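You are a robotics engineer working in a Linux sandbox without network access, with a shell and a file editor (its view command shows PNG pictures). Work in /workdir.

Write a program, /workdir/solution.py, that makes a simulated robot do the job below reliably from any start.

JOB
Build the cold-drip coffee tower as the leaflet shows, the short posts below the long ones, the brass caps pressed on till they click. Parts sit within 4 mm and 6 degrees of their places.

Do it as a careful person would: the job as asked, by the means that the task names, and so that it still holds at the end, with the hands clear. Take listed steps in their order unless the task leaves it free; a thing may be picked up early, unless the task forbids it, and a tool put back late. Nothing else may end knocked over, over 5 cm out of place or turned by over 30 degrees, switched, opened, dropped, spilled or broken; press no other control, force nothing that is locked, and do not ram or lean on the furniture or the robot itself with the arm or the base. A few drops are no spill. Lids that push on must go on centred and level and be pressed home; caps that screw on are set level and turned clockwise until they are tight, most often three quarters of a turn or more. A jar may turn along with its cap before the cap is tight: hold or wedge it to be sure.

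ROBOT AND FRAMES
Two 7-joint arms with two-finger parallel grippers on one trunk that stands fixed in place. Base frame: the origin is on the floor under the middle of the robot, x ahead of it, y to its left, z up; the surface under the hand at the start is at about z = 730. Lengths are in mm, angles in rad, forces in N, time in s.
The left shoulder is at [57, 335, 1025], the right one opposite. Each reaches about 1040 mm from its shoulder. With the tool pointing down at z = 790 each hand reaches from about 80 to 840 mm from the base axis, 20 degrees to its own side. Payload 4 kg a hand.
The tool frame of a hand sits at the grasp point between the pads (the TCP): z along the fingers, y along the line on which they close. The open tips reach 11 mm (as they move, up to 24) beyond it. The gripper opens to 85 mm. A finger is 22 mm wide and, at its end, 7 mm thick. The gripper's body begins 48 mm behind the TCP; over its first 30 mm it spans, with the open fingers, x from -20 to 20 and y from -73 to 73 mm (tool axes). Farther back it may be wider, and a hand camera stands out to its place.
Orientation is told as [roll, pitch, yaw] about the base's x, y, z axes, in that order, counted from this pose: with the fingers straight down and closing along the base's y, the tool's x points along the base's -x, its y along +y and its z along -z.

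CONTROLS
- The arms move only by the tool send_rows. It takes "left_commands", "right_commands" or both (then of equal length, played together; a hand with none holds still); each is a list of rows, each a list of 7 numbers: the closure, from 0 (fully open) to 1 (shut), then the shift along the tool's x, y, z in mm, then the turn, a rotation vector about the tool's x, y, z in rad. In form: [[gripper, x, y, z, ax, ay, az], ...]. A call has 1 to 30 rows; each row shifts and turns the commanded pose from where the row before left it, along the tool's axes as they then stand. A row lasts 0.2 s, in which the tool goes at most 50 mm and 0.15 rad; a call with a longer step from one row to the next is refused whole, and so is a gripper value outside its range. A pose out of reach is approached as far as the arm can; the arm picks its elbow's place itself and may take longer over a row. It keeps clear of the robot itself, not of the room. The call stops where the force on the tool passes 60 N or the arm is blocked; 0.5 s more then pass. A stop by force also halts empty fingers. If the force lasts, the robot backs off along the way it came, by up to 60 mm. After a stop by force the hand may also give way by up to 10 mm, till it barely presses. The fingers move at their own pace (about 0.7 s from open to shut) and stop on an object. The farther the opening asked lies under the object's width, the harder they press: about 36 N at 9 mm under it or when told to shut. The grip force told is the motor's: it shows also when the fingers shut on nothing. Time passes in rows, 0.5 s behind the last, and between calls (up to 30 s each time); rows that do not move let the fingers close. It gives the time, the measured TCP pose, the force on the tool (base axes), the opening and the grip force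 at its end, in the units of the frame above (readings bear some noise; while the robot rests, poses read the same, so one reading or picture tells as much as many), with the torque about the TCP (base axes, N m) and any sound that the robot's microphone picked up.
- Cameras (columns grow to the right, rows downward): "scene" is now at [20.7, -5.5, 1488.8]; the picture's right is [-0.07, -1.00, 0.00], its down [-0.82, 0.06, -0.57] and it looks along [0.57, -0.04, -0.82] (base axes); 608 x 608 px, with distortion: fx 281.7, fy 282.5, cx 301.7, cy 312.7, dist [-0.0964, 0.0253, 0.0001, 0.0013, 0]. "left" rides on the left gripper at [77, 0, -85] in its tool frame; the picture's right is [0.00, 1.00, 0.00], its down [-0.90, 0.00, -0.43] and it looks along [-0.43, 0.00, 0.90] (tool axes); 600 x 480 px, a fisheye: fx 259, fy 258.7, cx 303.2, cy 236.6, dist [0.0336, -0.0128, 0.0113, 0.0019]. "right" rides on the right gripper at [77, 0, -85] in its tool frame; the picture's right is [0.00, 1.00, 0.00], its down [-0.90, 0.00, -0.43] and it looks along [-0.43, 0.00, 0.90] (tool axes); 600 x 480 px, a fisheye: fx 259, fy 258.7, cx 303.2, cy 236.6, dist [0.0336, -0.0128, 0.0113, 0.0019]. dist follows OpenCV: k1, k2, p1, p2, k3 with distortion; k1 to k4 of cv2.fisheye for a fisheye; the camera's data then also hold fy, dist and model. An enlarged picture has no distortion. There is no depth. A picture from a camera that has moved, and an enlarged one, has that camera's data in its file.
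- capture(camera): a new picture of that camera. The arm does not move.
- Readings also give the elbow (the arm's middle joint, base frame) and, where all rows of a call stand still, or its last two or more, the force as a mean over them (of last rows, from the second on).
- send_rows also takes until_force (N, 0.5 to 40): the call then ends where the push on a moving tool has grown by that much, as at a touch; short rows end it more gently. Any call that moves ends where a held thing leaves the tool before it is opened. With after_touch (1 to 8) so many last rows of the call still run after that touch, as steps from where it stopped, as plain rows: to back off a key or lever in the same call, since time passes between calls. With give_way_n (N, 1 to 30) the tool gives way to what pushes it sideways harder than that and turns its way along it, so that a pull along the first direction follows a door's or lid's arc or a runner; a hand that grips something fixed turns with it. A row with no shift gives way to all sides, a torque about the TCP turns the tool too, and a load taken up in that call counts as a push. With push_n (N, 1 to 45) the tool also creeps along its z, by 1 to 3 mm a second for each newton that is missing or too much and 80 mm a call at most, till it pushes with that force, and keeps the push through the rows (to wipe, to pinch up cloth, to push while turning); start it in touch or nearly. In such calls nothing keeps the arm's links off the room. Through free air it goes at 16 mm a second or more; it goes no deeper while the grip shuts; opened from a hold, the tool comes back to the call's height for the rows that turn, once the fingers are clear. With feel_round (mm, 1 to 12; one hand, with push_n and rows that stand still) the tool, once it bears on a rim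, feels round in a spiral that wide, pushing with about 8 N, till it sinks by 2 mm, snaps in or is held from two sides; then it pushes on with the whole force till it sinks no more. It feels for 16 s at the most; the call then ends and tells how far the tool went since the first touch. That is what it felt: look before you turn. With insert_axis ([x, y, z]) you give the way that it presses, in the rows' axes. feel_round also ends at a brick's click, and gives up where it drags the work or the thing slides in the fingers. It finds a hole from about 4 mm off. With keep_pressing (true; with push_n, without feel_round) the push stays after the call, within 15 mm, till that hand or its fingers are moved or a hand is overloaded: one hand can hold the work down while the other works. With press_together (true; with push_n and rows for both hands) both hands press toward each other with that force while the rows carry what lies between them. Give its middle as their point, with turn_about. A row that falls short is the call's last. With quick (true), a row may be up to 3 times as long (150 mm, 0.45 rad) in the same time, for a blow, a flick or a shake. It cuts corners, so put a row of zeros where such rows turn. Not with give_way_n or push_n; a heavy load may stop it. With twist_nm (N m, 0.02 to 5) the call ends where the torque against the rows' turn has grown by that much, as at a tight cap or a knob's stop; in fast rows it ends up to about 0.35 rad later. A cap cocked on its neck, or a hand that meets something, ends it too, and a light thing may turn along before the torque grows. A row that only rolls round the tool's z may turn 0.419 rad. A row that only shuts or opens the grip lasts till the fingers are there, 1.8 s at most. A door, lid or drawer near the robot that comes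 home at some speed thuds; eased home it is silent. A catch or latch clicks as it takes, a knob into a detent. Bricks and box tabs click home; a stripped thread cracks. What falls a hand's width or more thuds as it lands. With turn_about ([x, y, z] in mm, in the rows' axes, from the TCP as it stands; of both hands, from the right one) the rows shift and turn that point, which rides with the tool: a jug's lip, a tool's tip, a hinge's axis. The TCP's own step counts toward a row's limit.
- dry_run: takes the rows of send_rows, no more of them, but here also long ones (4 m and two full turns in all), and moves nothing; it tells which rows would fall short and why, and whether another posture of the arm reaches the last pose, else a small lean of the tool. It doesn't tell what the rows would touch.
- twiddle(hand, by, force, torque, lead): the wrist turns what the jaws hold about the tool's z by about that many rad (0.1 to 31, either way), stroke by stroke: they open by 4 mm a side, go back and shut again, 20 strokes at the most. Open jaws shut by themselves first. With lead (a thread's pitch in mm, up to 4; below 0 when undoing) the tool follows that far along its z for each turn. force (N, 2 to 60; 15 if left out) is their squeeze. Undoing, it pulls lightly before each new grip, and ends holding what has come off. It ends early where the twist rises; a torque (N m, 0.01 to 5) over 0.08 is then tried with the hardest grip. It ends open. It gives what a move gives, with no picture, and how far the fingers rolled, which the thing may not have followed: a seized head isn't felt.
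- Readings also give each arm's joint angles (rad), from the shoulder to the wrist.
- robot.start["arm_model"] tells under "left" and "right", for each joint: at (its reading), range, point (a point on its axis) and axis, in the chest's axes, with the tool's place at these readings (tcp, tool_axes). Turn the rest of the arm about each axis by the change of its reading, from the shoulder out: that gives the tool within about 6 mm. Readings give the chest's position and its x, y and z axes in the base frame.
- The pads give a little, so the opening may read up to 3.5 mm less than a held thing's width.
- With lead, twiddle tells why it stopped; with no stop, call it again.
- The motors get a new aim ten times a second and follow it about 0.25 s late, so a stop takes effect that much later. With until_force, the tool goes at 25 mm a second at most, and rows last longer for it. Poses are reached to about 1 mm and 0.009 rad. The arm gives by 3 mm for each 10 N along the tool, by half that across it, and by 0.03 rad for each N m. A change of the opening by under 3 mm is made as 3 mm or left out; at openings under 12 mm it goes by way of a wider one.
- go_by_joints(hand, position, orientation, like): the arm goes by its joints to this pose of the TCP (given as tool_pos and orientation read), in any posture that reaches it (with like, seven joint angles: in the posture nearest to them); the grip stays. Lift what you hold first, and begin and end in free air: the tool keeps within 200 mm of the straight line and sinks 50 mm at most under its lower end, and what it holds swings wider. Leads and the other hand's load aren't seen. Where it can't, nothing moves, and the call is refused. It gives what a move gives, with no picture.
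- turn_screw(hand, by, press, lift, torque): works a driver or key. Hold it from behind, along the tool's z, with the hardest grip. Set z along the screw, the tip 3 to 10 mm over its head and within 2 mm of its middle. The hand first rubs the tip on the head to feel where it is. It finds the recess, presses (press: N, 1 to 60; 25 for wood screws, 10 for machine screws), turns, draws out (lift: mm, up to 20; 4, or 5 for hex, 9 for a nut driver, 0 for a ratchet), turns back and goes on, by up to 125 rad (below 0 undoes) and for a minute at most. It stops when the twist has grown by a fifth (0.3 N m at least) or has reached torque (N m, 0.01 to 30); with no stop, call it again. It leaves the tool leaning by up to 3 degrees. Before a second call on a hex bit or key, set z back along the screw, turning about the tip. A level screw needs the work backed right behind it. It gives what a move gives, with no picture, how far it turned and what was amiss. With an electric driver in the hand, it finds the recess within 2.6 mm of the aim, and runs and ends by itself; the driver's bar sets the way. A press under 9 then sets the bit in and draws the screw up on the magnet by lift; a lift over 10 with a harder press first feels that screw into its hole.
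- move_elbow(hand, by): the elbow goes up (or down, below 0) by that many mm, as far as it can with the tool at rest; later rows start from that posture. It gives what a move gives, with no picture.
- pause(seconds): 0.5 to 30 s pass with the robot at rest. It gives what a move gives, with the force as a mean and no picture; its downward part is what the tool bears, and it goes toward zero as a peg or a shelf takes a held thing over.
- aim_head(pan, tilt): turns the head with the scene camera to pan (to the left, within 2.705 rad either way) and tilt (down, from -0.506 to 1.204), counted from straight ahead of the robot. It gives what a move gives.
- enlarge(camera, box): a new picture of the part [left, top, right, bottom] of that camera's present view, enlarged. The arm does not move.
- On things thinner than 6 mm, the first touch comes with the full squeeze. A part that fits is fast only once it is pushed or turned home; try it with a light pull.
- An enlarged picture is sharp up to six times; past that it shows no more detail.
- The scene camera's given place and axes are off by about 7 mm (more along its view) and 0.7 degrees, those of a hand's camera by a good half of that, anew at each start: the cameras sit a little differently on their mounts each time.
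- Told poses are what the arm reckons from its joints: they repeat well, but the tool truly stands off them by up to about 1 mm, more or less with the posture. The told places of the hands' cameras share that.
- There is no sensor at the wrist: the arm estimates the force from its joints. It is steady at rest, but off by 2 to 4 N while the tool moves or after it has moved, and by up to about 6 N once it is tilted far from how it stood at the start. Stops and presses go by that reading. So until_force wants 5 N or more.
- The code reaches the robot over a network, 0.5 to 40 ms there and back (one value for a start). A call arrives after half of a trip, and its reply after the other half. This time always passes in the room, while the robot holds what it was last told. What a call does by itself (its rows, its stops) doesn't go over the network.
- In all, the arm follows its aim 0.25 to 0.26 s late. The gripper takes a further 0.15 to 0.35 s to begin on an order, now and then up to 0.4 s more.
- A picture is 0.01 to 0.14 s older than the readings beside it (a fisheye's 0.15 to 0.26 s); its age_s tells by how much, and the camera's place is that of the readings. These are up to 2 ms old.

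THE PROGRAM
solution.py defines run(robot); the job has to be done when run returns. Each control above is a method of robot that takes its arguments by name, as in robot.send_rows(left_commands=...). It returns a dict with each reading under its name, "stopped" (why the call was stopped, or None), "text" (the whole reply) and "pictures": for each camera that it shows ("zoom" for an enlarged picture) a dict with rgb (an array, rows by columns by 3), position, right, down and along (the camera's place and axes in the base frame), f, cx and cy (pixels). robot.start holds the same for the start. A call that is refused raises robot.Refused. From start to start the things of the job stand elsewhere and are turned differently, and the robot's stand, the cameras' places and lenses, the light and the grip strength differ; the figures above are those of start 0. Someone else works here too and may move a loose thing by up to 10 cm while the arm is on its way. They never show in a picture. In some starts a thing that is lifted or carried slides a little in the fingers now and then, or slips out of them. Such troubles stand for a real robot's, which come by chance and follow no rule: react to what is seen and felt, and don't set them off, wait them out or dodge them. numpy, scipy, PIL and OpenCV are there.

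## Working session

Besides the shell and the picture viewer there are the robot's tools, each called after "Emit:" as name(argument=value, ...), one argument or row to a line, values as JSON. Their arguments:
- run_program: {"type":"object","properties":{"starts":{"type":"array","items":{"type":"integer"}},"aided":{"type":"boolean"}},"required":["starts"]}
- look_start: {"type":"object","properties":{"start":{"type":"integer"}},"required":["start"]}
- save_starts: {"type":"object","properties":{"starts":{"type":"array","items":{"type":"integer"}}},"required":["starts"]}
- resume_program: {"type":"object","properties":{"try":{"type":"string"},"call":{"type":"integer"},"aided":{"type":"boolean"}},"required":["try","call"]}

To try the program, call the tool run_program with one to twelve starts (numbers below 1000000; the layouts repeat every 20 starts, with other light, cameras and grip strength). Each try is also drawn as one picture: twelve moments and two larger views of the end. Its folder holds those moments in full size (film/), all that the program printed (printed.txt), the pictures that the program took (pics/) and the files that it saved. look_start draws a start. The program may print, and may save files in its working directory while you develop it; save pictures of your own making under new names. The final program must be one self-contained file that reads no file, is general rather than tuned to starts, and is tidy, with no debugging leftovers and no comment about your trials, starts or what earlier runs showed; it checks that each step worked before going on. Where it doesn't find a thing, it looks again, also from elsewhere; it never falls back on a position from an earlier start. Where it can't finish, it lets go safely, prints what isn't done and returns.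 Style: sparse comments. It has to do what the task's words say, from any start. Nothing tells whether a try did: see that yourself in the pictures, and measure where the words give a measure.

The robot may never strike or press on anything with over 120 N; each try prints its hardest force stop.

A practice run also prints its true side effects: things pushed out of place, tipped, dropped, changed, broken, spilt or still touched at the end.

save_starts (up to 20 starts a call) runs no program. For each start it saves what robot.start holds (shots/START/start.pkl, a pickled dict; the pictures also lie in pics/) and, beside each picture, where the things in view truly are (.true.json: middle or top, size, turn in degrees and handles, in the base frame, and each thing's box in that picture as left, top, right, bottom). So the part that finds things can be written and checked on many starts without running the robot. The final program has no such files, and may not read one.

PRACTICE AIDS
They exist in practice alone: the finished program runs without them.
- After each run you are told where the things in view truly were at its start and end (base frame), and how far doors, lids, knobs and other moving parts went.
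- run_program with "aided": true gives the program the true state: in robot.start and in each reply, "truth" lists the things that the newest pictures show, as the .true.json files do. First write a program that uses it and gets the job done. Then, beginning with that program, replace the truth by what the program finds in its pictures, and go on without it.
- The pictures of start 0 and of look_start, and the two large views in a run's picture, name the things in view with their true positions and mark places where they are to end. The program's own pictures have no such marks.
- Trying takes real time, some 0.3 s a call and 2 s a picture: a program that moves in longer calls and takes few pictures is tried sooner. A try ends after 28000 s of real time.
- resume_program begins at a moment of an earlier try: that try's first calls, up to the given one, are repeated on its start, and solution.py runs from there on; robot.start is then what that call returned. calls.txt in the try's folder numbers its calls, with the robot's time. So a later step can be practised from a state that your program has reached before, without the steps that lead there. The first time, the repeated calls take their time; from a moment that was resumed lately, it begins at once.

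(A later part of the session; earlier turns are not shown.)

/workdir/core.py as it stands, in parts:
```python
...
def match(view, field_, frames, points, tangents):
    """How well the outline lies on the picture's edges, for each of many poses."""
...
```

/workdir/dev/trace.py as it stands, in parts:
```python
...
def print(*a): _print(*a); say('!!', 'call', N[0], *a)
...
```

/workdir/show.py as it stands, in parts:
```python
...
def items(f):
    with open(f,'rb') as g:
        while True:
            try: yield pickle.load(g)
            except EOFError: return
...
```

```bash
cd /workdir && cat lg.sh; ./lg.sh 040_start130 655 800 190 | grep -v "^    fit" | cut -c1-190 | head -150
```

```text
#!/bin/bash
# lg.sh RUN FROM TO : compact log between two call numbers
awk -v a=$2 -v b=$3 '{ if (match($0,/#[0-9]+/)) n=substr($0,RSTART+1,RLENGTH-1)+0; if (n>=a && n<=b) print }' runs/$1/log.txt | grep -v "STOCK .s \[\]" | sed 's/STOP the force on the tool changed.*/TOUCH/; s/  */ /g; s/\[ /[/g; s/\. / /g; s/\.\]/]/g; s/-0 /0 /g; s/-0\]/0]/g; s/ t[0-9]* / /' | cut -c1-${4:-170}
 #655 l joints at [648.2 -44.2 1014.7] F [1 2 -4] gap 19.9 g43 
 hold 656 long post [650.6 -47.1 886.8] moved [0 0 0] rot [0 0 0] 0.81 0.84 0.86 0.86 ERR [0.4 -1.4 0.8] tilt 0/0
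 #657 l joints at [648.2 -44.3 1010.5] F [0 1 -4] gap 19.9 g43 
 #658 l rows7 [-8.9 -0.3 24.4] [12] at [647.9 -44.5 1005.9] F [-1 2 -3] gap 19.9 g42 TOUCH
 #659 l rows1 [0 0 0] at [648 -44.4 1006.3] F [-2 1 -4] gap 19.9 g43 
 hold 660 long post [650 -47.6 878 ] moved [-0.5 -0.2 -0.4] rot [-0.1 0.2 0 ] 0.74 0.78 0.84 0.85 ERR [0.2 -1.6 0 ] tilt 0/0
 #661 l rows2 [3.4 0.1 -9.4] at [648.2 -43.4 1016.3] F [0 4 -3] gap 19.9 g43 
 #662 l joints at [650.2 -45.9 1010.3] F [0 1 -3] gap 19.9 g43 
 #663 l rows7 [-8.9 -0.2 24.4] [12] at [650 -46 1005.9] F [0 0 -2] gap 19.9 g43 TOUCH
 #664 l rows1 [0 0 0] at [649.2 -45.8 1006.2] F [0 1 -2] gap 19.9 g43 
 SLID 665 long post [649 -47.4 877.8] moved [-2.2 1.8 -0.1] rot [0.9 1.2 0 ] 0.31 0.63 0.84 0.84 ERR [0.6 -0.7 -0.2] tilt 2/1
 #666 l rows2 [3.5 0.1 -9.6] at [649.3 -45.5 1016.3] F [1 1 -3] gap 19.9 g43 
 #667 l joints at [647.6 -26.3 1028.7] F [0 1 -2] gap 19.9 g43 
 hold 668 long post [649.7 -29.9 899.7] moved [0 0 0] rot [0 0 0] 0.82 0.82 0.83 0.83 ERR [0 -0.9 -0.3] tilt 1/0
 settle 668 short post [648.1 -47 750 ] moved [-0.5 -0.8 0 ] rot [0 0 0] 0.96 ERR [1.1 -1 0 ] tilt 0/0
 #669 l rows2 [9.6 14.2 3.9] at [645.3 -43.8 1028.1] F [1 1 0] gap 19.9 g43 
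 #670 l joints at [645.3 -44.1 1014.3] F [2 2 -2] gap 19.9 g43 
 hold 671 long post [647.6 -47.4 886.2] moved [0 0 0] rot [0 0 0] 0.86 0.86 0.86 0.86 ERR [-0.2 -1.4 0.2] tilt 1/0
 #672 l joints at [645.9 -43 1010.3] F [0 1 -1] gap 19.9 g43 
 #673 l rows7 [-9.5 -0.1 24.2] [12] at [646.3 -43.8 990.4] F [-3 0 4] gap 19.9 g43 
 #674 l rows1 [2.7 0.1 -5.3] at [646 -43.7 990.4] F [-2 0 -2] gap 19.9 g42 
 hold 675 long post [648.3 -47.1 861.8] moved [0 0 0] rot [0 0 0] 0.89 0.89 0.88 0.88 ERR [0.3 -1.1 -0.2] tilt 0/0
 #676 l rows1 [0 0 0] at [646.1 -43.7 990.4] F [-1 0 -3] gap 34.3 g0 
 SEATED long post left -0.1 off nominal [-2.3 0.2]
 #677 l rows6 [0 0 -60] at [630.2 -28.5 1046.3] F [0 0 -1] gap 34.3 g0 
 TRUE new place #678 long post [647 -46 946] tilt 0 from nearest 75
 fit 678 long post [647.3 -47.3 862 ] moved [-0.8 -0.3 0 ] rot [0 0 0] 0.92 ERR [0.3 -1.3 0 ] tilt 0/0
STATE 10 call 678 real 2308
PLAN round shelf [669 115 730] right cost 5.2 w68 lean 6 head 93 2s
 #679 l joints at [643.1 -12.7 1178.6] F [0 -1 -4] gap 34.3 g0 
 #680 l joints at [701.3 459 1306 ] F [-1 1 -3] gap 34.3 g0 
 #681 r joints at [630.8 131 957.4] F [-2 -1 0] gap 85.0 g0 
 #682 r joints at [619 102.3 828 ] F [0 -1 0] gap 85.0 g0 
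 #683 r rows1 [0 0 0] at [619 102.2 828.4] F [0 -1 0] gap 85.0 g0 
 locate 684 round shelf [669.2 115.8 730 ] moved [0.5 0.6 0 ] rot [0 0 0] 0.96 ERR [-0.8 -0.2 0 ] tilt 0/0
 #685 r rows4 [0.5 0.5 55.1] at [618.4 108.8 773.4] F [-1 -2 0] gap 85.0 g0 
 settle 686 round shelf [669.3 115.5 730 ] moved [0 -0.3 0 ] rot [0 0 0] 0.96 ERR [-0.7 -0.5 0 ] tilt 0/0
 #687 r rows5 [-0.3 0 25 ] [8] at [617.9 110.6 748.4] F [0 -2 0] gap 85.0 g0 
 #688 r rows1 [0 0 0] at [618.4 110.5 749.3] F [0 -2 2] gap 68.9 g42 
 settle 689 round shelf [668.2 114.7 730 ] moved [-1 -0.8 0 ] rot [-0.1 0 -0.3] 0.94 ERR [-0.8 -0.3 0 ] tilt 0/0
 #690 r rows8 [6.3 0 -59.7] at [618.2 110.8 809.9] F [-1 -1 -2] gap 68.9 g43 
 hold 691 round shelf [668 115.1 789.6] moved [0 0 0] rot [0 0 0] 0.93 0.92 0.93 0.93 ERR [-1 0.1 -0.4] tilt 0/0
 #692 r joints at [609.5 55 1073.7] F [-2 -2 -2] gap 68.9 g41 
 #693 r joints at [613.9 -71 1071.4] F [0 -3 -2] gap 68.9 g42 
 hold 694 round shelf [664 -68.2 1051.9] moved [0 0 0] rot [0 0 0] 0.91 0.91 0.91 0.91 ERR [-1 -0.1 -0.1] tilt 0/0
 #695 r rows3 [-33.9 18.5 -3.6] at [633.5 -104.2 1071.1] F [-1 -1 -2] gap 68.9 g42 
 #696 r joints at [633.8 -104 1057.9] F [0 -1 -2] gap 68.9 g42 
 hold 697 round shelf [683.5 -101.5 1038.4] moved [0 0 0] rot [0 0 0] 0.92 0.92 0.91 0.91 ERR [-0.5 -0.5 0.4] tilt 0/0
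 #698 r joints at [633.3 -103.9 1053.1] F [-2 -1 -2] gap 68.9 g42 
 #699 r rows10 [-4 0 37.8] [12] at [635.1 -104.3 1041.9] F [-3 -1 -1] gap 68.9 g41 TOUCH
 #700 r rows1 [0 0 0] at [635.1 -104.3 1041.9] F [-3 -1 -1] gap 68.9 g42 
 SLID 701 round shelf [685.5 -100.7 1026.2] moved [-0.1 0.9 1.8] rot [6.3 -0.8 0.3] 0.30 0.39 0.43 0.91 ERR [-0.9 -0.5 0.2] tilt 7/7
 #702 r rows2 [1.6 0.5 -13.7] at [635.5 -104.4 1055.5] F [-3 -2 -2] gap 68.9 g42 
 #703 r joints at [633.6 -142.5 1069.6] F [-1 -1 -2] gap 68.9 g42 
 hold 704 round shelf [683 -140.6 1051.6] moved [0 0 0] rot [0 0 0] 0.91 0.91 0.91 0.91 ERR [-1 0.3 0.6] tilt 0/0
 settle 704 long post [646.5 -45.7 862 ] moved [-0.8 1.7 0 ] rot [0 0 0] 0.82 ERR [-0.5 0.3 0 ] tilt 0/0
 #705 r rows3 [40.4 -2.8 -0.1] at [629.7 -100.7 1069.9] F [-1 -2 -2] gap 68.2 g42 
 #706 r joints at [629.6 -101.6 1056.4] F [0 -2 -2] gap 68.2 g42 
 hold 707 round shelf [679.3 -99.8 1037.7] moved [0 0 0] rot [0 0 0] 0.87 0.87 0.88 0.88 ERR [-0.7 0.2 -0.3] tilt 0/0
 #708 r joints at [629.8 -101.5 1052.4] F [-1 -2 0] gap 68.2 g42 
 #709 r rows10 [0.1 0.6 38 ] [12] at [632.1 -100.9 1039.9] F [-2 -1 -1] gap 68.9 g42 TOUCH
 #710 r rows1 [0 0 0] at [632.2 -101 1039.9] F [-2 -1 -2] gap 68.9 g42 
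 SLID 711 round shelf [682.6 -99.8 1026.1] moved [0 -0.5 2.1] rot [-6.3 -1.4 0 ] 0.36 0.39 0.50 0.89 ERR [-0.8 -0.1 1 ] tilt 7/7
 #712 r rows2 [0.1 0.4 -13.9] at [632.2 -101 1053.4] F [-1 -2 -1] gap 68.9 g43 
 #713 r joints at [614.1 -70.2 1068.8] F [-1 -2 -2] gap 68.9 g42 
 hold 714 round shelf [663.8 -68 1051.9] moved [0 0 0] rot [0 0 0] 0.86 0.86 0.86 0.86 ERR [-0.3 0 -0.1] tilt 0/0
 #715 r rows3 [-33.8 18.6 -4.4] at [633.8 -104.8 1068.3] F [-1 0 -2] gap 68.9 g42 
 #716 r joints at [634.1 -104 1055.3] F [-2 -1 -2] gap 68.9 g42 
 hold 717 round shelf [683.3 -101.5 1038.1] moved [0 0 0] rot [0 0 0] 0.89 0.89 0.90 0.90 ERR [-0.8 -0.4 0.1] tilt 0/0
 #718 r joints at [633.6 -104 1050.6] F [-2 -2 -1] gap 68.9 g42 
 #719 r rows10 [-4.1 1.4 37.8] [12] at [636 -104.2 1040.4] F [-2 -2 -1] gap 68.9 g42 TOUCH
 #720 r rows1 [0 0 0] at [636.1 -103.5 1040.6] F [-2 -3 0] gap 68.9 g42 
 SLID 721 round shelf [686.1 -100.4 1026.2] moved [0 0.4 0.9] rot [6.4 -0.6 -0.2] 0.36 0.41 0.51 0.89 ERR [-1.2 -0.1 0.2] tilt 8/8
 #722 r rows2 [1.6 0.1 -13.7] at [636 -103.8 1053.4] F [-2 0 -3] gap 68.9 g43 
!! call 722 Trouble: the round shelf keeps sliding in the fingers.
STATE 10_1 call 722 real 2473
 #724 r joints at [618.3 -254.8 1069.8] F [-1 0 -3] gap 68.9 g42 
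 #725 r joints at [566.7 -328.9 896.2] F [-1 -1 -1] gap 68.9 g42 
 #726 r joints at [441.8 -183.6 779.1] F [-1 -2 -1] gap 68.9 g42 
 #727 r rows13 [0 0 50] [8] at [441.9 -184 749.6] F [-2 -4 0] gap 68.9 g42 TOUCH
 #728 r rows1 [0 0 0] at [441.9 -183.9 749.6] F [-2 -4 0] gap 68.9 g43 
 #729 r rows1 [0 0 0] at [441.9 -183.9 749.6] F [-1 -2 0] gap 82.9 g0 
 #730 r rows7 [0 0 -60] at [442.1 -184 809.8] F [-1 -3 0] gap 82.9 g0 
 #731 r joints at [597.7 -211.4 945.8] F [-2 -1 0] gap 82.9 g0 
 #732 r joints at [714 -296.6 1306.4] F [-5 -1 -3] gap 82.9 g0 
 TRUE new place #734 round shelf [493 -183 736] tilt 0 from nearest 239
 SCENE 742
 STOCK 2s ['round shelf [492 -183 736]']
 #743 l joints at [660.6 79.9 968.8] F [2 3 -3] gap 34.3 g0 
 #744 l joints at [566 -20.3 909.1] F [1 2 -2] gap 34.3 g0 
 locate 745 tower base [684.5 -101.3 730 ] moved [0.8 0.5 0 ] rot [0 0 0.5] 0.88 ERR [2.5 -2.3 41 ] tilt 0/0
 #746 l joints at [626.3 143.6 874.6] F [1 0 -2] gap 34.3 g0 
 #747 l joints at [701.8 458.7 1305.9] F [0 0 -5] gap 34.3 g0 
 #748 r joints at [492 -216.3 902.5] F [0 -2 -1] gap 82.9 g0 
 #749 r rows1 [0 0 0] at [492.4 -216.6 902.6] F [0 -2 -1] gap 82.9 g0 
 #751 r joints at [713.6 -296.4 1306.1] F [-3 -2 0] gap 82.9 g0 
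 #752 l joints at [664.6 234.8 927.1] F [0 1 -4] gap 34.3 g0 
 #753 l joints at [491.6 41 836.2] F [2 0 -6] gap 34.3 g0 
 #754 l rows1 [0 0 0] at [491.9 40.7 836.3] F [3 -1 -5] gap 84.7 g0 
 #756 l joints at [665.8 235.5 926 ] F [0 0 -3] gap 84.7 g0 
 #757 l joints at [701.8 459.1 1306.1] F [1 2 -4] gap 84.7 g0 
 #758 r joints at [561 -302.9 938.4] F [-1 -2 -1] gap 82.9 g0 
 #759 r rows1 [0 0 0] at [560.9 -303 938.4] F [-1 -2 -1] gap 82.9 g0 
 !! PIN [750, 755, 760] 10s 750 round shelf [491.7 -183.5 730 ] moved [-0.3 -0.5 0 ] rot [0 0 1.6] 0.90 ERR [-1.3 -0.5 0 ] tilt 0/0
PLAN round shelf [492 -183 730] right cost 3.5 w68 lean 6 head 90 2s
 #761 r joints at [440.8 -193.2 828.6] F [0 -2 -1] gap 82.9 g0 
 #762 r rows1 [0 0 0] at [440.9 -193.3 828.6] F [0 -2 -1] gap 82.9 g0 
 locate 763 round shelf [491.6 -183.6 730 ] moved [-0.1 -0.2 0 ] rot [0 0 -0.1] 0.95 ERR [-1.4 -0.6 0 ] tilt 0/0
 #764 r rows4 [-0.1 -0.1 55 ] at [441 -187.5 774 ] F [-1 -2 0] gap 82.9 g0 
 settle 765 round shelf [491.5 -183.8 730 ] moved [-0.1 -0.2 0 ] rot [0 0 0] 0.95 ERR [-1.5 -0.8 0 ] tilt 0/0
 #766 r rows5 [-0.2 -0.1 25 ] [8] at [440.2 -184.7 749.1] F [-2 -2 0] gap 82.9 g0 
 #767 r rows1 [0 0 0] at [440.2 -185.5 749.6] F [-1 -1 -2] gap 68.9 g42 
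 settle 768 round shelf [490.3 -184.7 730 ] moved [-1.2 -1 0 ] rot [0 -0.3 0 ] 0.92 ERR [-0.7 -0.7 0 ] tilt 0/0
 #769 r rows8 [6.3 0 -59.7] at [440.8 -185.6 809.5] F [0 -1 -3] gap 68.9 g42 
 hold 770 round shelf [491 -184.6 789.8] moved [0 0 0] rot [0 0 0] 0.93 0.93 0.93 0.94 ERR [-1 -0.6 -0.2] tilt 0/0
 #771 r joints at [470.3 -213.1 978.2] F [-2 -1 -3] gap 68.9 g42 
 #772 r joints at [527.9 -222.2 1070.8] F [-3 -1 -3] gap 68.9 g42 
 #773 r joints at [614.8 -70.3 1071.9] F [-1 -1 -2] gap 68.9 g42 
 hold 774 round shelf [664.6 -67.5 1051.8] moved [0 0 0] rot [0 0 0] 0.91 0.91 0.92 0.93 ERR [-0.4 -0.5 -0.2] tilt 0/0
 #775 r rows3 [-34 18.4 -3.6] at [634 -103.8 1071.9] F [-2 1 -2] gap 68.9 g42 
 #776 r joints at [634.3 -103.8 1057.5] F [-1 -1 -3] gap 68.9 g42 
 hold 777 round shelf [684.2 -101 1038.2] moved [0 0 0] rot [0 0 0] 0.92 0.92 0.91 0.91 ERR [-0.9 0 -0.8] tilt 0/0
 #778 r joints at [634.5 -103.5 1053.4] F [-1 -2 -2] gap 68.9 g42 
 #779 r rows10 [-3.9 0.1 37.8] [12] at [636.2 -104.1 1042 ] F [-1 -2 -1] gap 68.9 g42 TOUCH
 #780 r rows1 [0 0 0] at [636.1 -104 1042.1] F [-1 -2 -2] gap 68.9 g42 
 SLID 781 round shelf [686.9 -100.1 1026.9] moved [-0.3 0.8 2.5] rot [6.3 -0.8 0.3] 0.29 0.39 0.44 0.93 ERR [-0.5 0.2 0.9] tilt 8/8
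 #782 r rows2 [1.5 0.5 -13 ] at [636 -104 1054.8] F [0 -2 -3] gap 68.9 g42 
!! call 782 Trouble: the round shelf does not sit in the fingers as it should.
STATE 10_2 call 782 real 2730
 #784 r joints at [592.2 -157.2 1054.2] F [-3 -1 -3] gap 68.9 g42 
 #785 r joints at [537.7 -186.6 1013.6] F [-2 0 -2] gap 68.9 g42 
 #786 r joints at [450.3 -160.3 803.8] F [0 -2 -2] gap 68.9 g42 
 hold 787 round shelf [474.7 -203.9 785.6] moved [0 0 0] rot [0 0 0] 0.98 0.97 0.97 0.97 ERR [-1.3 0.1 0.6] tilt 0/0
 #788 r rows3 [-19.6 -33.5 0.8] at [417.2 -140.4 804.1] F [0 0 -1] gap 68.9 g42 
 #789 r joints at [418 -140.4 789.9] F [-1 -2 -1] gap 68.9 g42 
 hold 790 round shelf [441.8 -184.1 772 ] moved [0 0 0] rot [0 0 0] 0.95 0.95 0.95 0.95 ERR [-1.2 -0.1 1 ] tilt 0/0
 #791 r joints at [417.7 -140.4 785.7] F [0 0 -2] gap 68.9 g42 
 #792 r rows18 [0.4 1.4 68 ] [8] at [416.9 -140.2 748.8] F [-2 0 0] gap 68.9 g42 TOUCH
 #793 r rows1 [0 0 0] at [416.8 -140.2 748.8] F [-3 0 3] gap 68.9 g42 
 hold 794 round shelf [441.2 -184 730.6] moved [0 0 0] rot [0 0 0] 0.94 0.94 0.94 0.94 ERR [-1.8 0 0.6] tilt 0/0
 #795 r rows1 [0 0 0] at [417.1 -140.7 748.9] F [-1 -2 0] gap 84.7 g0 
 SEATED round shelf left 0.8 off nominal [0 0]
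 #796 r rows7 [0 0 -60] at [418.6 -141.7 809 ] F [-2 -1 0] gap 84.7 g0 
 #797 r joints at [668.7 -255 1067.6] F [-4 -1 -3] gap 84.7 g0 
 #798 r joints at [713.7 -296.2 1305.4] F [-3 0 0] gap 84.7 g0 
 TRUE new place #800 round shelf [443 -184 736] tilt 0 from nearest 50
 SCENE 808
```

```bash
cd /workdir && cat src/8_surveying.py; grep -E "tower base|^CAL" runs/040_start130/log.txt | cut -c1-220
```

```text
# ---------------------------------------------------------------- surveying

# The views of the base that calibrate a hand's camera: change of heading, lean, spin, distance.
CALIBRATION_VIEWS = [(0, 0.55, 1, 230), (0, 0.35, 1, 130), (0, 0.3, 0.5, 150), (0, 0.3, 1.5, 150), (-0.6, 0.65, 1, 150)]
HAND_CAMERA_SIGMAS = np.array([3, 3, 6, 0.006, 0.006, 0.006])
SCENE_CAMERA_SIGMAS = np.array([7, 7, 20, 0.012, 0.012, 0.012])


def align(picture, fix, anchors, guesses):
    """The fix of the head's camera that brings measured parts, which it shows near the guesses, onto their places."""
    for _ in range(5):
        view, sightings = View(picture, fix), []
        for part in anchors:
            seen, fit = settle(Part(part.shape, guesses[part]), view, 5, [], (3, 3, 6, 0, 0, 0.05))
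            if fit > 0.5:
                sightings.append((view, part, turned_like(seen, part.frame)))
        if not sightings:
            break
        fix, _, error = calibrate(sightings, SCENE_CAMERA_SIGMAS, 0.01)
        guesses = {part: part.frame for part in anchors}
        if error < 0.12 and len(sightings) == len(anchors):
            break
    return fix


class Surveyor:
    """Calibrates the cameras and keeps the room's contents up to date."""

    def __init__(self, link, room, arms):
        self.link, self.room, self.arms = link, room, arms
        self.scene_fix, self.overview = np.zeros(6), None

    def scene_view(self):
        """The whole table with the arms out of the way, joined from enlargements by the head's camera."""
        for arm in self.arms:
            arm.park()
        self.link.call('aim_head', pan=0, tilt=0.92)
        time.sleep(0.5)
        self.overview = self.link.capture('scene')
        whole = View(self.overview, self.scene_fix)
        if self.room.table is None:
            self.room.furnish(whole)
        frame, (deep, wide) = self.room.table
        corners = [(x, y, z) for x in (-deep, 0.7 * deep) for y in (-wide, wide) for z in (0, 60)]
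        pixels = whole.project(carry(frame, np.array(corners)))
        size, low, high = 0.44 * whole.picture['f'], pixels.min(0) - 4, pixels.max(0) + 4
        u, v = (np.linspace(a + size / 2, b - size / 2, int((b - a) / (0.92 * size)) + 1) for a, b in zip(low, high))
        return View(stitch([self.link.enlarge('scene', np.array([a, b]), size) for a in u for b in v]), self.scene_fix)

    @staticmethod
    def face(arm, target, swing, lean, spin, distance, clearance=45):
        """Points the hand at a target from a distance, or from higher up if need be; tells whether it could."""
        x, y = target[:2] - [59, arm.side * 335]
        axes = leaning(np.arctan2(y, x) + arm.side * swing, lean, spin * np.pi)
        tools, obstacles = raised(backed(pose(target, axes), distance), np.arange(0, 150, 15.0)), arm.obstacles()
        cost, q = arm.postures(tools[:, None], obstacles)
        usable = (cost < 12) & (obstacles.hand_clearance(tools, arm.balls()) > clearance)
        if usable.any():
            arm.travel(q[usable.argmax(), 0])
        return usable.any()

    def calibrate_hand(self, arm):
        """Finds how the hand's camera sits from views of the base and the shelves, and gives the parts so measured."""
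        room, base, sightings = self.room, self.room.base, []
        for stance in CALIBRATION_VIEWS:
            if not self.face(arm, base.frame[:3, 3] + 40 * UP, *stance, clearance=45 if sightings else 75):
                continue
            for part in room.standing():
                if part.shape.flat and unit(part.middle - arm.tool[:3, 3]) @ (arm.tool @ arm.mount)[:3, 2] > 0.55:
                    known = any(part is s[1] for s in sightings)
                    view = arm.look(surround(part, 15 if known else 35), settle=part is base)
                    measure, reach = (settle, 15) if known else (locate, 40)
                    frame, fit = measure(part, view, reach, room.standing(part), (3, 3, 3, 0.01, 0.01, 0.05))
                    if fit > 0.6:
                        part.frame = part.frame if known else pose([*frame[:2, 3], TABLE_Z], turn(2, yaw_of(frame)))
                        sightings.append((view, part, frame))
                    elif part is base and sum(s[1] is base for s in sightings) < 3:
                        raise Trouble('the base is not where it was')
        if sum(s[1] is base for s in sightings) < 3:
            raise Trouble(f'the {arm.name} camera did not get enough views of the base')
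        fix, frames, error = calibrate(sightings, HAND_CAMERA_SIGMAS, 10)
        if error > 0.5:
            raise Trouble(f'the views of the {arm.name} camera do not agree')
        arm.fix, arm.calibrated = fix, True
        for part, frame in frames.items():
            room.put(part, frame)
        return list(frames)

    def calibrate_scene(self, anchors, first_frames):
        """Finds how the head's camera sits from parts that a hand has measured, and takes stock afresh."""
        room, picture = self.room, self.scene_view().picture
        self.scene_fix = align(picture, self.scene_fix, anchors, first_frames)
        for part in room.standing(*anchors):
            part.frame, part.lost = None, True
        room.furnish(View(self.overview, self.scene_fix))
        room.take_stock(View(picture, self.scene_fix))

    def get_ready(self):
        left, right = self.arms
        self.find_base()
        if not left.calibrated:
            first_frames = {part: part.frame for part in self.room.standing()}
            self.calibrate_scene(self.calibrate_hand(left), first_frames)
        self.calibrate_hand(right)

    def survey(self, wanted):
        """Looks the table over again, and through the hands' cameras while a wanted part stays lost."""
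        self.room.hunches = {}
        self.room.take_stock(self.scene_view())
        frame, (deep, wide) = self.room.table
        spots = list(carry(frame, np.array([(x * deep, y * wide, 0) for x in (-0.6, 0.1) for y in (-0.65, 0, 0.65)])))
        spots = [p.middle * [1, 1, 0] + TABLE_Z * UP for p in wanted if p.lost and p.frame is not None] + spots
        for spot in spots:
            for arm in sorted(self.arms, key=lambda arm: -arm.side * spot[1]):
                if any(p.lost for p in wanted) and not arm.load and self.face(arm, spot, 0, 0.6, 1, 270, clearance=75):
                    self.room.take_stock(arm.look(), recheck=False)

    def find_base(self):
        self.survey([self.room.base])
        if self.room.base.lost:
            raise Trouble('the base is nowhere to be seen')

    def hunt(self, part):
        """Searches for a lost part; if no view shows it, looks closely where it fell and at the likeliest spot."""
        last = part.frame
        self.survey([part])
        guesses = [self.room.hunches[part][1]] if part in self.room.hunches else []
        if part.taken:
            guesses.insert(0, raised(last, TABLE_Z + part.shape.radius / 2 - part.shape.lowest(last)))
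        for guess in guesses:
            if part.lost:
                self.room.put(part, guess, rough=True)
                with suppress(Trouble):
                    self.inspect(part)
        if part.lost:
            part.frame = last

    def vantages(self, part):
        """Costs, arms, postures and lines of sight for the places from which a hand can look at a part."""
        axes = np.array([leaning(heading, lean) for heading in SPINS[::2] for lean in (0.2, 0.6, 0.9, 1.15)])
        tools = np.concatenate([backed(pose(part.middle, axes), distance + part.shape.size) for distance in (85, 160)])
        probes, others = carry(part.frame, part.shape.balls()[:, :3]), self.room.standing(part)
        for arm in self.arms:
            obstacles, eyes = arm.obstacles(), (tools @ arm.mount)[:, :3, 3]
            cost, q = arm.postures(tools[:, None], obstacles)
            cost[obstacles.hand_clearance(tools, hand_balls(FULL_GAP)) < 35] = np.inf
            for k in np.flatnonzero(cost < 14):
                covered, sight = hidden(probes[::1 + len(probes) // 20], eyes[k], others).mean(), eyes[k] - part.middle
                yield cost[k] + 30 * covered + np.linalg.norm(sight) / 40, arm, q[k, 0], unit(sight)

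    def inspect(self, part):
        """Measures a roughly known part in close views from three sides."""
        options, views, sights = list(self.vantages(part)), [], []
        frame_points = part.middle + (part.shape.size + 35) * np.vstack([np.eye(3), -np.eye(3)])

        def burden(option):
            cost, arm, posture, sight = option
            sameness = sum(max(0, 0.8 - np.linalg.norm(sight - earlier)) for earlier in sights)
            return cost + 1.5 * np.abs(posture - arm.q).max() + 60 * sameness

        for _ in range(3 if options else 0):
            _, arm, posture, sight = min(options, key=burden)
            arm.travel(posture)
            arm.open_to(FULL_GAP)
            views.append(arm.look(frame_points))
            sights.append(sight)
        others = self.room.standing(part)
        self.room.confirm(part, *pin_down(part, views, others, self.room.obstacles(part)) if views else (None, 0))

    def measure_base(self):
        """Finds the base, and with it the tower, in a close view by an empty hand."""
        base, tower = self.room.base, self.room.tower()
        others = [p for p in self.room.standing(base) if not (p.built and p.shape is SHORT_POST)]
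        for arm in [arm for arm in self.arms if not arm.load]:
            for lean, distance in ((0.8, 200), (1.05, 230), (0.55, 230)):
                if self.face(arm, base.frame[:3, 3] + 40 * UP, 0, lean, 1, distance):
                    frame, fit = locate(tower, arm.look(surround(tower, 35)), 30, others)
                    if fit > 0.5:
                        return self.room.put(base, frame)
        raise Trouble('the base is not where it was')


    locate 14 tower base [ 683.4 -103.3  730.8] moved [-13.7  -0.2   0.8] rot [-0.2  0.1 -0.3] 0.97 ERR [ 1.4 -4.2 -6.2] tilt 0/0
    settle 18 tower base [ 683.6 -102.7  730.5] moved [0.2 0.6 0.5] rot [-0.2 -0.1  0.1] 0.97 ERR [ 1.5 -3.6 -6.5] tilt 0/0
    settle 21 tower base [684.4 -99.6 729.8] moved [ 1.   3.6 -0.2] rot [-0.1 -0.1  0.1] 0.96 ERR [ 2.4 -0.6 -7.2] tilt 0/0
    settle 24 tower base [ 681.  -102.4  729.3] moved [-2.4  0.9 -0.7] rot [-0.2  0.   0.1] 0.96 ERR [-1.  -3.3 -7.7] tilt 0/0
    settle 27 tower base [ 682.1 -102.2  730.6] moved [-1.3  1.   0.6] rot [0.  0.1 0.1] 0.97 ERR [ 0.1 -3.2 -6.4] tilt 0/0
CAL [0.5 2.  1. ] [ 0.  -0.4  0.8] err 0.18 11 [('tower base', array([ 682.6, -100.8]), 2.5), ('round shelf', array([ 685. , -337.5]), -0.0), ('round shelf', array([673.7, 114.4]), 2.9)]
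    settle 0 tower base [ 693.7 -103.   733.3] moved [-3.3 -0.   3.3] rot [ 0.   0.  -0.1] 0.92 ERR [11.7 -4.  -3.7] tilt 0/0
CAL [-11.    4.7  -8.1] [-0.3  0.4  0.8] err 0.13 3 [('tower base', array([ 682.6, -100.8]), 2.5), ('round shelf', array([ 685. , -337.5]), -0.0), ('round shelf', array([673.7, 114.4]), 2.9)]
    settle 0 tower base [ 681.5 -100.5  731.1] moved [-1.1  0.3  1.1] rot [0. 0. 0.] 0.92 ERR [-0.5 -1.5 -5.9] tilt 0/0
CAL [-10.3   1.7  -8.9] [-0.5  0.4  0.8] err 0.08 3 [('tower base', array([ 682.6, -100.8]), 2.5), ('round shelf', array([ 685. , -337.5]), -0.0), ('round shelf', array([673.7, 114.4]), 2.9)]
    locate 42 tower base [ 677.1 -100.2  719.5] moved [ -5.5   0.6 -10.5] rot [-0.2  0.1  0.3] 0.97 ERR [ -4.9  -1.2 -17.5] tilt 0/0
    settle 46 tower base [ 675.3 -100.7  720.4] moved [-1.8 -0.5 -9.6] rot [-0.2 -0.1  0. ] 0.97 ERR [ -6.7  -1.7 -16.6] tilt 0/0
    settle 49 tower base [ 684.3 -106.4  722.6] moved [ 7.2 -6.1 -7.4] rot [ 0.2 -0.1  0.1] 0.94 ERR [  2.3  -7.4 -14.4] tilt 0/0
    settle 52 tower base [680.1 -91.6 723. ] moved [ 3.   8.7 -7. ] rot [-0.2  0.3  0.1] 0.94 ERR [ -1.8   7.5 -14. ] tilt 0/0
    settle 55 tower base [ 678.3 -101.2  718.9] moved [  1.3  -0.9 -11.1] rot [-0.2  0.  -0. ] 0.97 ERR [ -3.7  -2.1 -18.1] tilt 0/0
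CAL [  1.9  -3.9 -10. ] [ 0.  -0.2 -0.4] err 0.18 12 [('tower base', array([680.1, -99.8]), 3.2), ('round shelf', array([ 685.1, -337.5]), 0.7), ('round shelf', array([668.7, 115.2]), 3.4)]
    locate 98 tower base [ 682.7 -100.   730. ] moved [ 2.6 -0.1  0. ] rot [ 0.   0.  -0.5] 0.94 ERR [ 0.7 -1.  -7. ] tilt 0/0
    settle 129 tower base [ 679.4 -100.1  730. ] moved [-3.3 -0.2  0. ] rot [0.  0.  0.5] 0.80 ERR [-2.6 -1.1 -7. ] tilt 0/0
    settle 262 tower base [680.3 -99.8 730. ] moved [0.9 0.3 0. ] rot [ 0.   0.  -0.1] 0.89 ERR [-1.7 -0.8 -7. ] tilt 0/0
    settle 269 tower base [680.2 -99.7 730. ] moved [-0.1  0.1  0. ] rot [0. 0. 0.] 0.88 ERR [-1.8 -0.7 -7. ] tilt 0/0
    settle 296 tower base [ 683.4 -100.8  730. ] moved [ 3.1 -1.1  0. ] rot [ 0.   0.  -0.5] 0.94 ERR [ 1.4 -1.8 -7. ] tilt 0/0
    locate 350 tower base [ 683.  -100.1  730. ] moved [-0.4  0.7  0. ] rot [0.  0.  0.1] 0.76 ERR [ 1.  -1.1 41. ] tilt 0/0
    settle 365 tower base [ 682.  -100.6  730. ] moved [-1.  -0.5  0. ] rot [0.  0.  0.2] 0.97 ERR [-0.  -1.6 -7. ] tilt 0/0
    locate 490 tower base [ 683.6 -101.8  730. ] moved [ 1.7 -1.3  0. ] rot [ 0.   0.  -1.5] 0.72 ERR [ 1.6 -2.8 41. ] tilt 0/0
    locate 745 tower base [ 684.5 -101.3  730. ] moved [0.8 0.5 0. ] rot [0.  0.  0.5] 0.88 ERR [ 2.5 -2.3 41. ] tilt 0/0
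    locate 811 tower base [ 683.1 -100.5  730. ] moved [-1.4  0.8  0. ] rot [0.  0.  0.6] 0.83 ERR [ 1.1 -1.5 41. ] tilt 0/0
    locate 1100 tower base [ 684.9 -101.1  730. ] moved [ 1.8 -0.6  0. ] rot [ 0.   0.  -0.5] 0.90 ERR [ 2.9 -2.1 41. ] tilt 0/0
```

```bash
cd /workdir && for r in runs/0[234]*/log.txt; do grep -E "^    locate [0-9]+ tower base" $r | awk -v r=$r '$2>60 {print substr(r,6,13), $0}' | sed 's/  */ /g' | cut -c1-150; done | tail -70
```

```text
028_start75/l locate 409 tower base [687.8 9.1 730. ] moved [ 0.2 -0.1 0. ] rot [ 0. 0. -0.6] 0.90 ERR [ 0.8 -0.9 41. ] tilt 0/0
031_start116/ locate 536 tower base [596.6 13. 730. ] moved [-1. 0.2 0. ] rot [ 0. 0. -0.7] 0.86 ERR [-1.4 1. 41. ] tilt 0/0
031_start116/ locate 579 tower base [596.5 12.8 730. ] moved [-0.1 -0.1 0. ] rot [ 0. 0. -2.3] 0.84 ERR [-1.5 0.8 41. ] tilt 0/0
031_start116/ locate 621 tower base [596.7 13. 730. ] moved [0.2 0.1 0. ] rot [0. 0. 2.1] 0.86 ERR [-1.3 1. 41. ] tilt 0/0
031_start116/ locate 663 tower base [596.6 12.9 730. ] moved [-0.1 -0.1 0. ] rot [0. 0. 0.1] 0.85 ERR [-1.4 0.9 41. ] tilt 0/0
031_start116/ locate 705 tower base [596.4 12.9 730. ] moved [-0.2 -0. 0. ] rot [ 0. 0. -0.1] 0.86 ERR [-1.6 0.9 41. ] tilt 0/0
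031_start116/ locate 748 tower base [596.6 12.3 730. ] moved [ 0.2 -0.5 0. ] rot [ 0. 0. -0.] 0.89 ERR [-1.4 0.3 41. ] tilt 0/0
031_start117/ locate 683 tower base [610.1 -32. 730. ] moved [-13.1 1. 0. ] rot [ 0. 0. 16.5] 0.26 ERR [ 0.1 -0. 41. ] tilt 0/0
031_start117/ locate 685 tower base [610.4 -31.4 730. ] moved [-12.8 1.6 0. ] rot [ 0. 0. -1.6] 0.44 ERR [ 0.4 0.6 41. ] tilt 0/0
031_start117/ locate 690 tower base [604.4 -31.7 730. ] moved [-18.8 1.3 0. ] rot [ 0. 0. -32.8] 0.29 ERR [-5.6 0.3 41. ] tilt 0/0
031_start117/ locate 693 tower base [609.3 -32.5 730. ] moved [-13.9 0.5 0. ] rot [ 0. 0. -0.4] 0.55 ERR [-0.7 -0.5 41. ] tilt 0/0
031_start121/ locate 566 tower base [586.8 -36.5 730. ] moved [ 6.7 -1.6 0. ] rot [ 0. 0. -1.1] 0.44 ERR [ 22.8 -17.5 41. ] tilt 0/0
031_start121/ locate 569 tower base [560.2 -20.2 730. ] moved [-19.9 14.7 0. ] rot [ 0. 0. -15.7] 0.58 ERR [-3.8 -1.2 41. ] tilt 0/0
031_start121/ locate 627 tower base [563.1 -19.2 730. ] moved [2.9 1. 0. ] rot [0. 0. 2.3] 0.85 ERR [-0.9 -0.2 41. ] tilt 0/0
031_start121/ locate 686 tower base [563. -19.1 730. ] moved [-0.1 0.1 0. ] rot [0. 0. 0.1] 0.85 ERR [-1. -0.1 41. ] tilt 0/0
031_start121/ locate 745 tower base [563. -19.1 730. ] moved [-0. -0. 0.] rot [0. 0. 0.1] 0.85 ERR [-1. -0.1 41. ] tilt 0/0
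031_start121/ locate 803 tower base [563. -19.4 730. ] moved [ 0. -0.3 0. ] rot [ 0. 0. -0.1] 0.86 ERR [-1. -0.4 41. ] tilt 0/0
031_start122/ locate 624 tower base [600.6 -12.5 730. ] moved [-17.2 18.2 0. ] rot [ 0. 0. -20.6] 0.48 ERR [-5.4 -0.5 41. ] tilt 0/0
031_start122/ locate 627 tower base [601.2 -12.9 730. ] moved [-16.6 17.8 0. ] rot [ 0. 0. -20.7] 0.52 ERR [-4.8 -0.9 41. ] tilt 0/0
039_start130/ locate 101 tower base [683.7 -99.8 730. ] moved [ 3.5 -0.2 0. ] rot [ 0. 0. -0.1] 0.95 ERR [ 0.7 -0.8 -7. ] tilt 0/0
040_start117/ locate 136 tower base [623.2 -32.4 730. ] moved [0.9 1. 0. ] rot [ 0. 0. -0.1] 0.86 ERR [ 0.2 0.6 -7. ] tilt 0/0
040_start117/ locate 426 tower base [622.7 -32.6 730. ] moved [-0.7 0.2 0. ] rot [0. 0. 0.5] 0.86 ERR [-0.3 0.4 41. ] tilt 0/0
040_start117/ locate 732 tower base [623.6 -32.5 730. ] moved [0.9 0. 0. ] rot [0. 0. 0.2] 0.90 ERR [ 0.6 0.5 41. ] tilt 0/0
040_start123/ locate 124 tower base [595. 20.3 730. ] moved [0.3 2.3 0. ] rot [0. 0. 0.1] 0.89 ERR [-1. 0.3 -7. ] tilt 0/0
040_start123/ locate 215 tower base [595.9 20.4 730. ] moved [-0.2 0.1 0. ] rot [0. 0. 0.2] 0.83 ERR [-0.1 0.4 41. ] tilt 0/0
040_start123/ locate 355 tower base [596.1 20.2 730. ] moved [0.4 0.1 0. ] rot [ 0. 0. -0.3] 0.81 ERR [ 0.1 0.2 41. ] tilt 0/0
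040_start123/ locate 884 tower base [595.8 19.8 730. ] moved [-0.3 -0.4 0. ] rot [0. 0. 0.] 0.86 ERR [-0.2 -0.2 41. ] tilt 0/0
040_start128/ locate 125 tower base [489.4 4.4 730. ] moved [-0.7 0.6 0. ] rot [ 0. 0. -0.] 0.94 ERR [-0.6 -0.6 -7. ] tilt 0/0
040_start128/ locate 219 tower base [489.4 4.2 730. ] moved [-0.1 -0.2 0. ] rot [0. 0. 0.4] 0.87 ERR [-0.6 -0.8 41. ] tilt 0/0
040_start128/ locate 362 tower base [489.7 4.5 730. ] moved [0.6 0.4 0. ] rot [0. 0. 0.1] 0.87 ERR [-0.3 -0.5 41. ] tilt 0/0
040_start128/ locate 430 tower base [489.6 4.3 730. ] moved [-0.1 -0.2 0. ] rot [ 0. 0. -0.1] 0.87 ERR [-0.4 -0.7 41. ] tilt 0/0
040_start128/ locate 690 tower base [489.1 4. 730. ] moved [-0.5 -0.3 0. ] rot [0. 0. 0.2] 0.92 ERR [-0.9 -1. 41. ] tilt 0/0
040_start130/ locate 98 tower base [ 682.7 -100. 730. ] moved [ 2.6 -0.1 0. ] rot [ 0. 0. -0.5] 0.94 ERR [ 0.7 -1. -7. ] tilt 0/0
040_start130/ locate 350 tower base [ 683. -100.1 730. ] moved [-0.4 0.7 0. ] rot [0. 0. 0.1] 0.76 ERR [ 1. -1.1 41. ] tilt 0/0
040_start130/ locate 490 tower base [ 683.6 -101.8 730. ] moved [ 1.7 -1.3 0. ] rot [ 0. 0. -1.5] 0.72 ERR [ 1.6 -2.8 41. ] tilt 0/0
040_start130/ locate 745 tower base [ 684.5 -101.3 730. ] moved [0.8 0.5 0. ] rot [0. 0. 0.5] 0.88 ERR [ 2.5 -2.3 41. ] tilt 0/0
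040_start130/ locate 811 tower base [ 683.1 -100.5 730. ] moved [-1.4 0.8 0. ] rot [0. 0. 0.6] 0.83 ERR [ 1.1 -1.5 41. ] tilt 0/0
040_start130/ locate 1100 tower base [ 684.9 -101.1 730. ] moved [ 1.8 -0.6 0. ] rot [ 0. 0. -0.5] 0.90 ERR [ 2.9 -2.1 41. ] tilt 0/0
```

```bash
cd /workdir && cat > t48.py <<'EOF'
import glob,re,collections,numpy as np
S=collections.defaultdict(list); seen=collections.Counter()
for f in sorted(glob.glob('runs/0[2-4]*/log.txt')):
    n=0; name=None; step=None; takers=0; errs=[]
    for l in open(f):
        if l.startswith('STATE'): step=l.split()[1].split('_')[0]
        if l.startswith('PLAN'): n=0; takers=0; spare='SPARE' in l
        if '[12]' in l and 'rows' in l: n+=1
        if re.match(r'    settle \d+ (short|long) post',l): takers+=1
        if 'SEATED' in l and n:
            nm=l.split('SEATED ')[1].split(' left')[0]
            if not spare: S[nm+(' '+step if 'shelf' in nm else '')].append(n)
            if 'shelf' in nm and not spare: seen[step,takers]+=1
            if 'shelf' in nm and n>1: print(f,step,n,takers)
            n=0
for k,v in S.items(): print(k,len(v),sorted(collections.Counter(v).items()))
print(sorted(seen.items()))
EOF
python3 t48.py; grep -c "shelf keeps\|shelf stuck\|shelf does not sit" runs/0[2-4]*/printed.txt | grep -v ":0"
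```

```text
runs/028_start75/log.txt 10 12 1
runs/031_start121/log.txt 4 2 2
runs/031_start121/log.txt 10 2 2
glass carafe 65 [(1, 64), (5, 1)]
short post 186 [(1, 185), (5, 1)]
round shelf 4 60 [(1, 59), (2, 1)]
glass cylinder 59 [(1, 59)]
coffee filter 57 [(1, 57)]
long post 170 [(1, 165), (3, 3), (4, 1), (10, 1)]
round shelf 10 58 [(1, 56), (2, 1), (12, 1)]
brass cap 172 [(1, 168), (2, 4)]
drip valve 57 [(1, 57)]
water flask 49 [(1, 39), (2, 3), (4, 5), (5, 2)]
flask stopper 48 [(1, 48)]
[(('10', 0), 12), (('10', 1), 43), (('10', 2), 3), (('4', 0), 3), (('4', 1), 54), (('4', 2), 3)]
runs/028_start75/printed.txt:1
runs/032_start134/printed.txt:1
runs/040_start130/printed.txt:2
```

```bash
cd /workdir && cat runs/032_start134/printed.txt; n=$(grep "^STATE 10 " runs/028_start75/log.txt | awk '{print $4}'); ./lg.sh 028_start75 $n $((n+75)) 150 | grep -E "SLID|hold|settle|!!|TOUCH|PLAN|SEATED" | cut -c1-150; grep -A1 "truly" runs/028_start75/*.txt | head -3 | cut -c1-300
```

```text
Trouble: the short post slipped out of the fingers.
Trouble: the round shelf slipped out of the fingers.
Trouble: the round shelf slipped out of the fingers.
Trouble: the round shelf keeps sliding in the fingers.
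Trouble: the long post slipped out of the fingers.
Trouble: the brass cap slipped out of the fingers.
The tower is built.
PLAN round shelf [719 -206 730] right cost 5.4 w68 lean 18 head 65 4s
 settle 315 round shelf [718.9 -205.8 730 ] moved [0 -0.2 0 ] rot [0 0 0] 0.95 ERR [-1.1 -0.8 0 ] tilt 0/0
 settle 318 round shelf [717 -206.7 730 ] moved [-1.9 -0.9 0 ] rot [-0.1 -0.2 -1.1] 0.93 ERR [-1 0.3 0 ] tilt 0/0
 hold 320 round shelf [716.9 -207.1 788.3] moved [0 0 0] rot [0 0 0] 0.92 0.92 0.91 0.91 ERR [-1.1 -0.2 0.3] tilt 0/0
 SLID 323 round shelf [686.6 -37.1 1041.9] moved [-0.8 -8 -10.1] rot [0.1 0.2 -0.8] 0.14 0.21 0.57 0.61 ERR [-3.4 -2.1 -2.1] tilt 4/0
 hold 325 round shelf [687.2 -29.1 1051.3] moved [0 0 0] rot [0 0 0] 0.48 0.53 0.50 0.59 ERR [-2.7 -2.2 -2.7] tilt 4/0
 settle 325 long post [655.4 66.1 862 ] moved [-1.2 1 0 ] rot [0 0 0] 0.71 ERR [-1.6 0.1 0 ] tilt 0/0
 hold 328 round shelf [685.7 10 1037.8] moved [0 0 0] rot [0 0 0] 0.50 0.54 0.56 0.60 ERR [-3.3 -2 -2.2] tilt 3/0
 #330 r rows10 [-11.6 -0.2 36.2] [12] at [637.8 14.5 1057.2] F [0 -1 0] gap 65.5 g42 TOUCH
 hold 332 round shelf [686.1 9.9 1025.8] moved [0 0 0] rot [0 0 0] 0.50 0.50 0.53 0.58 ERR [-2.9 -2.1 -2.2] tilt 4/0
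 #335 r rows10 [-11.6 -0.2 36.2] [12] at [637.3 16.5 1057.5] F [0 0 0] gap 65.5 g42 TOUCH
 hold 337 round shelf [686.7 12.3 1026 ] moved [0 0 0] rot [0 0 0] 0.50 0.50 0.53 0.58 ERR [-3.4 -2.7 -2 ] tilt 3/0
 #340 r rows10 [-11.6 -0.2 36.2] [12] at [637 12.4 1057.6] F [-2 0 0] gap 65.5 g42 TOUCH
 hold 342 round shelf [686.3 8.3 1025.9] moved [0 0 0] rot [0 0 0] 0.50 0.50 0.53 0.53 ERR [-2.8 -2.7 -2.1] tilt 3/0
 #345 r rows10 [-11.6 -0.2 36.2] [12] at [635.3 14.4 1057.3] F [0 -1 0] gap 65.5 g42 TOUCH
 hold 347 round shelf [684.4 9.8 1026.2] moved [0 0 0] rot [0 0 0] 0.51 0.51 0.52 0.56 ERR [-2.6 -2.2 -1.8] tilt 3/0
 #350 r rows10 [-11.6 -0.2 36.2] [12] at [641.5 14.8 1057.3] F [0 -1 -2] gap 65.5 g42 TOUCH
 hold 352 round shelf [691.9 11.1 1027.8] moved [0 0 0] rot [0 0 0] 0.49 0.52 0.56 0.61 ERR [-3.4 -2 -2.2] tilt 1/3
 #355 r rows10 [-11.6 -0.2 36.2] [12] at [638.9 19.2 1058.3] F [1 -1 -1] gap 65.5 g42 TOUCH
 hold 357 round shelf [689.2 15.4 1029.1] moved [-0.3 0 0.8] rot [0 0 0] 0.47 0.52 0.55 0.54 ERR [-3 -2.7 -2 ] tilt 1/2
 #360 r rows10 [-11.6 -0.2 36.2] [12] at [639.5 11 1057.2] F [-1 0 0] gap 65.5 g42 TOUCH
 hold 362 round shelf [689.4 7.2 1028.8] moved [0 0 0] rot [0 0 0] 0.51 0.50 0.57 0.55 ERR [-2.9 -2.9 -1.2] tilt 0/3
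 #365 r rows10 [-11.6 -0.2 36.2] [12] at [635.1 16.9 1057.6] F [0 0 -1] gap 65.5 g41 TOUCH
 hold 367 round shelf [683.4 12.9 1026.8] moved [0 0 0] rot [0 0 0] 0.49 0.48 0.57 0.56 ERR [-3.6 -2.1 -2.2] tilt 3/0
 #370 r rows10 [-11.6 -0.2 36.2] [12] at [642.1 17.6 1057.3] F [-1 1 1] gap 65.5 g42 TOUCH
 hold 372 round shelf [692.5 13.4 1028.5] moved [0 0 0] rot [0 0 0] 0.50 0.49 0.57 0.59 ERR [-2.8 -2.7 -1.5] tilt 0/3
 #375 r rows10 [-11.6 -0.2 36.2] [12] at [636.5 12.4 1056.9] F [-1 1 0] gap 65.5 g42 TOUCH
 hold 377 round shelf [686.9 8.2 1028.1] moved [0 0 0] rot [0 0 0] 0.51 0.50 0.57 0.57 ERR [-3.4 -2.9 -1.9] tilt 0/3
 #380 r rows10 [-11.6 -0.2 36.2] [12] at [642.6 12.1 1057 ] F [-2 0 0] gap 65.5 g42 TOUCH
 hold 382 round shelf [693 8.1 1028.4] moved [0 0 0] rot [0 0 0] 0.49 0.47 0.59 0.58 ERR [-3.3 -2.9 -1.6] tilt 0/3
!! call 383 Trouble: the round shelf stuck on the way to its seat.
```

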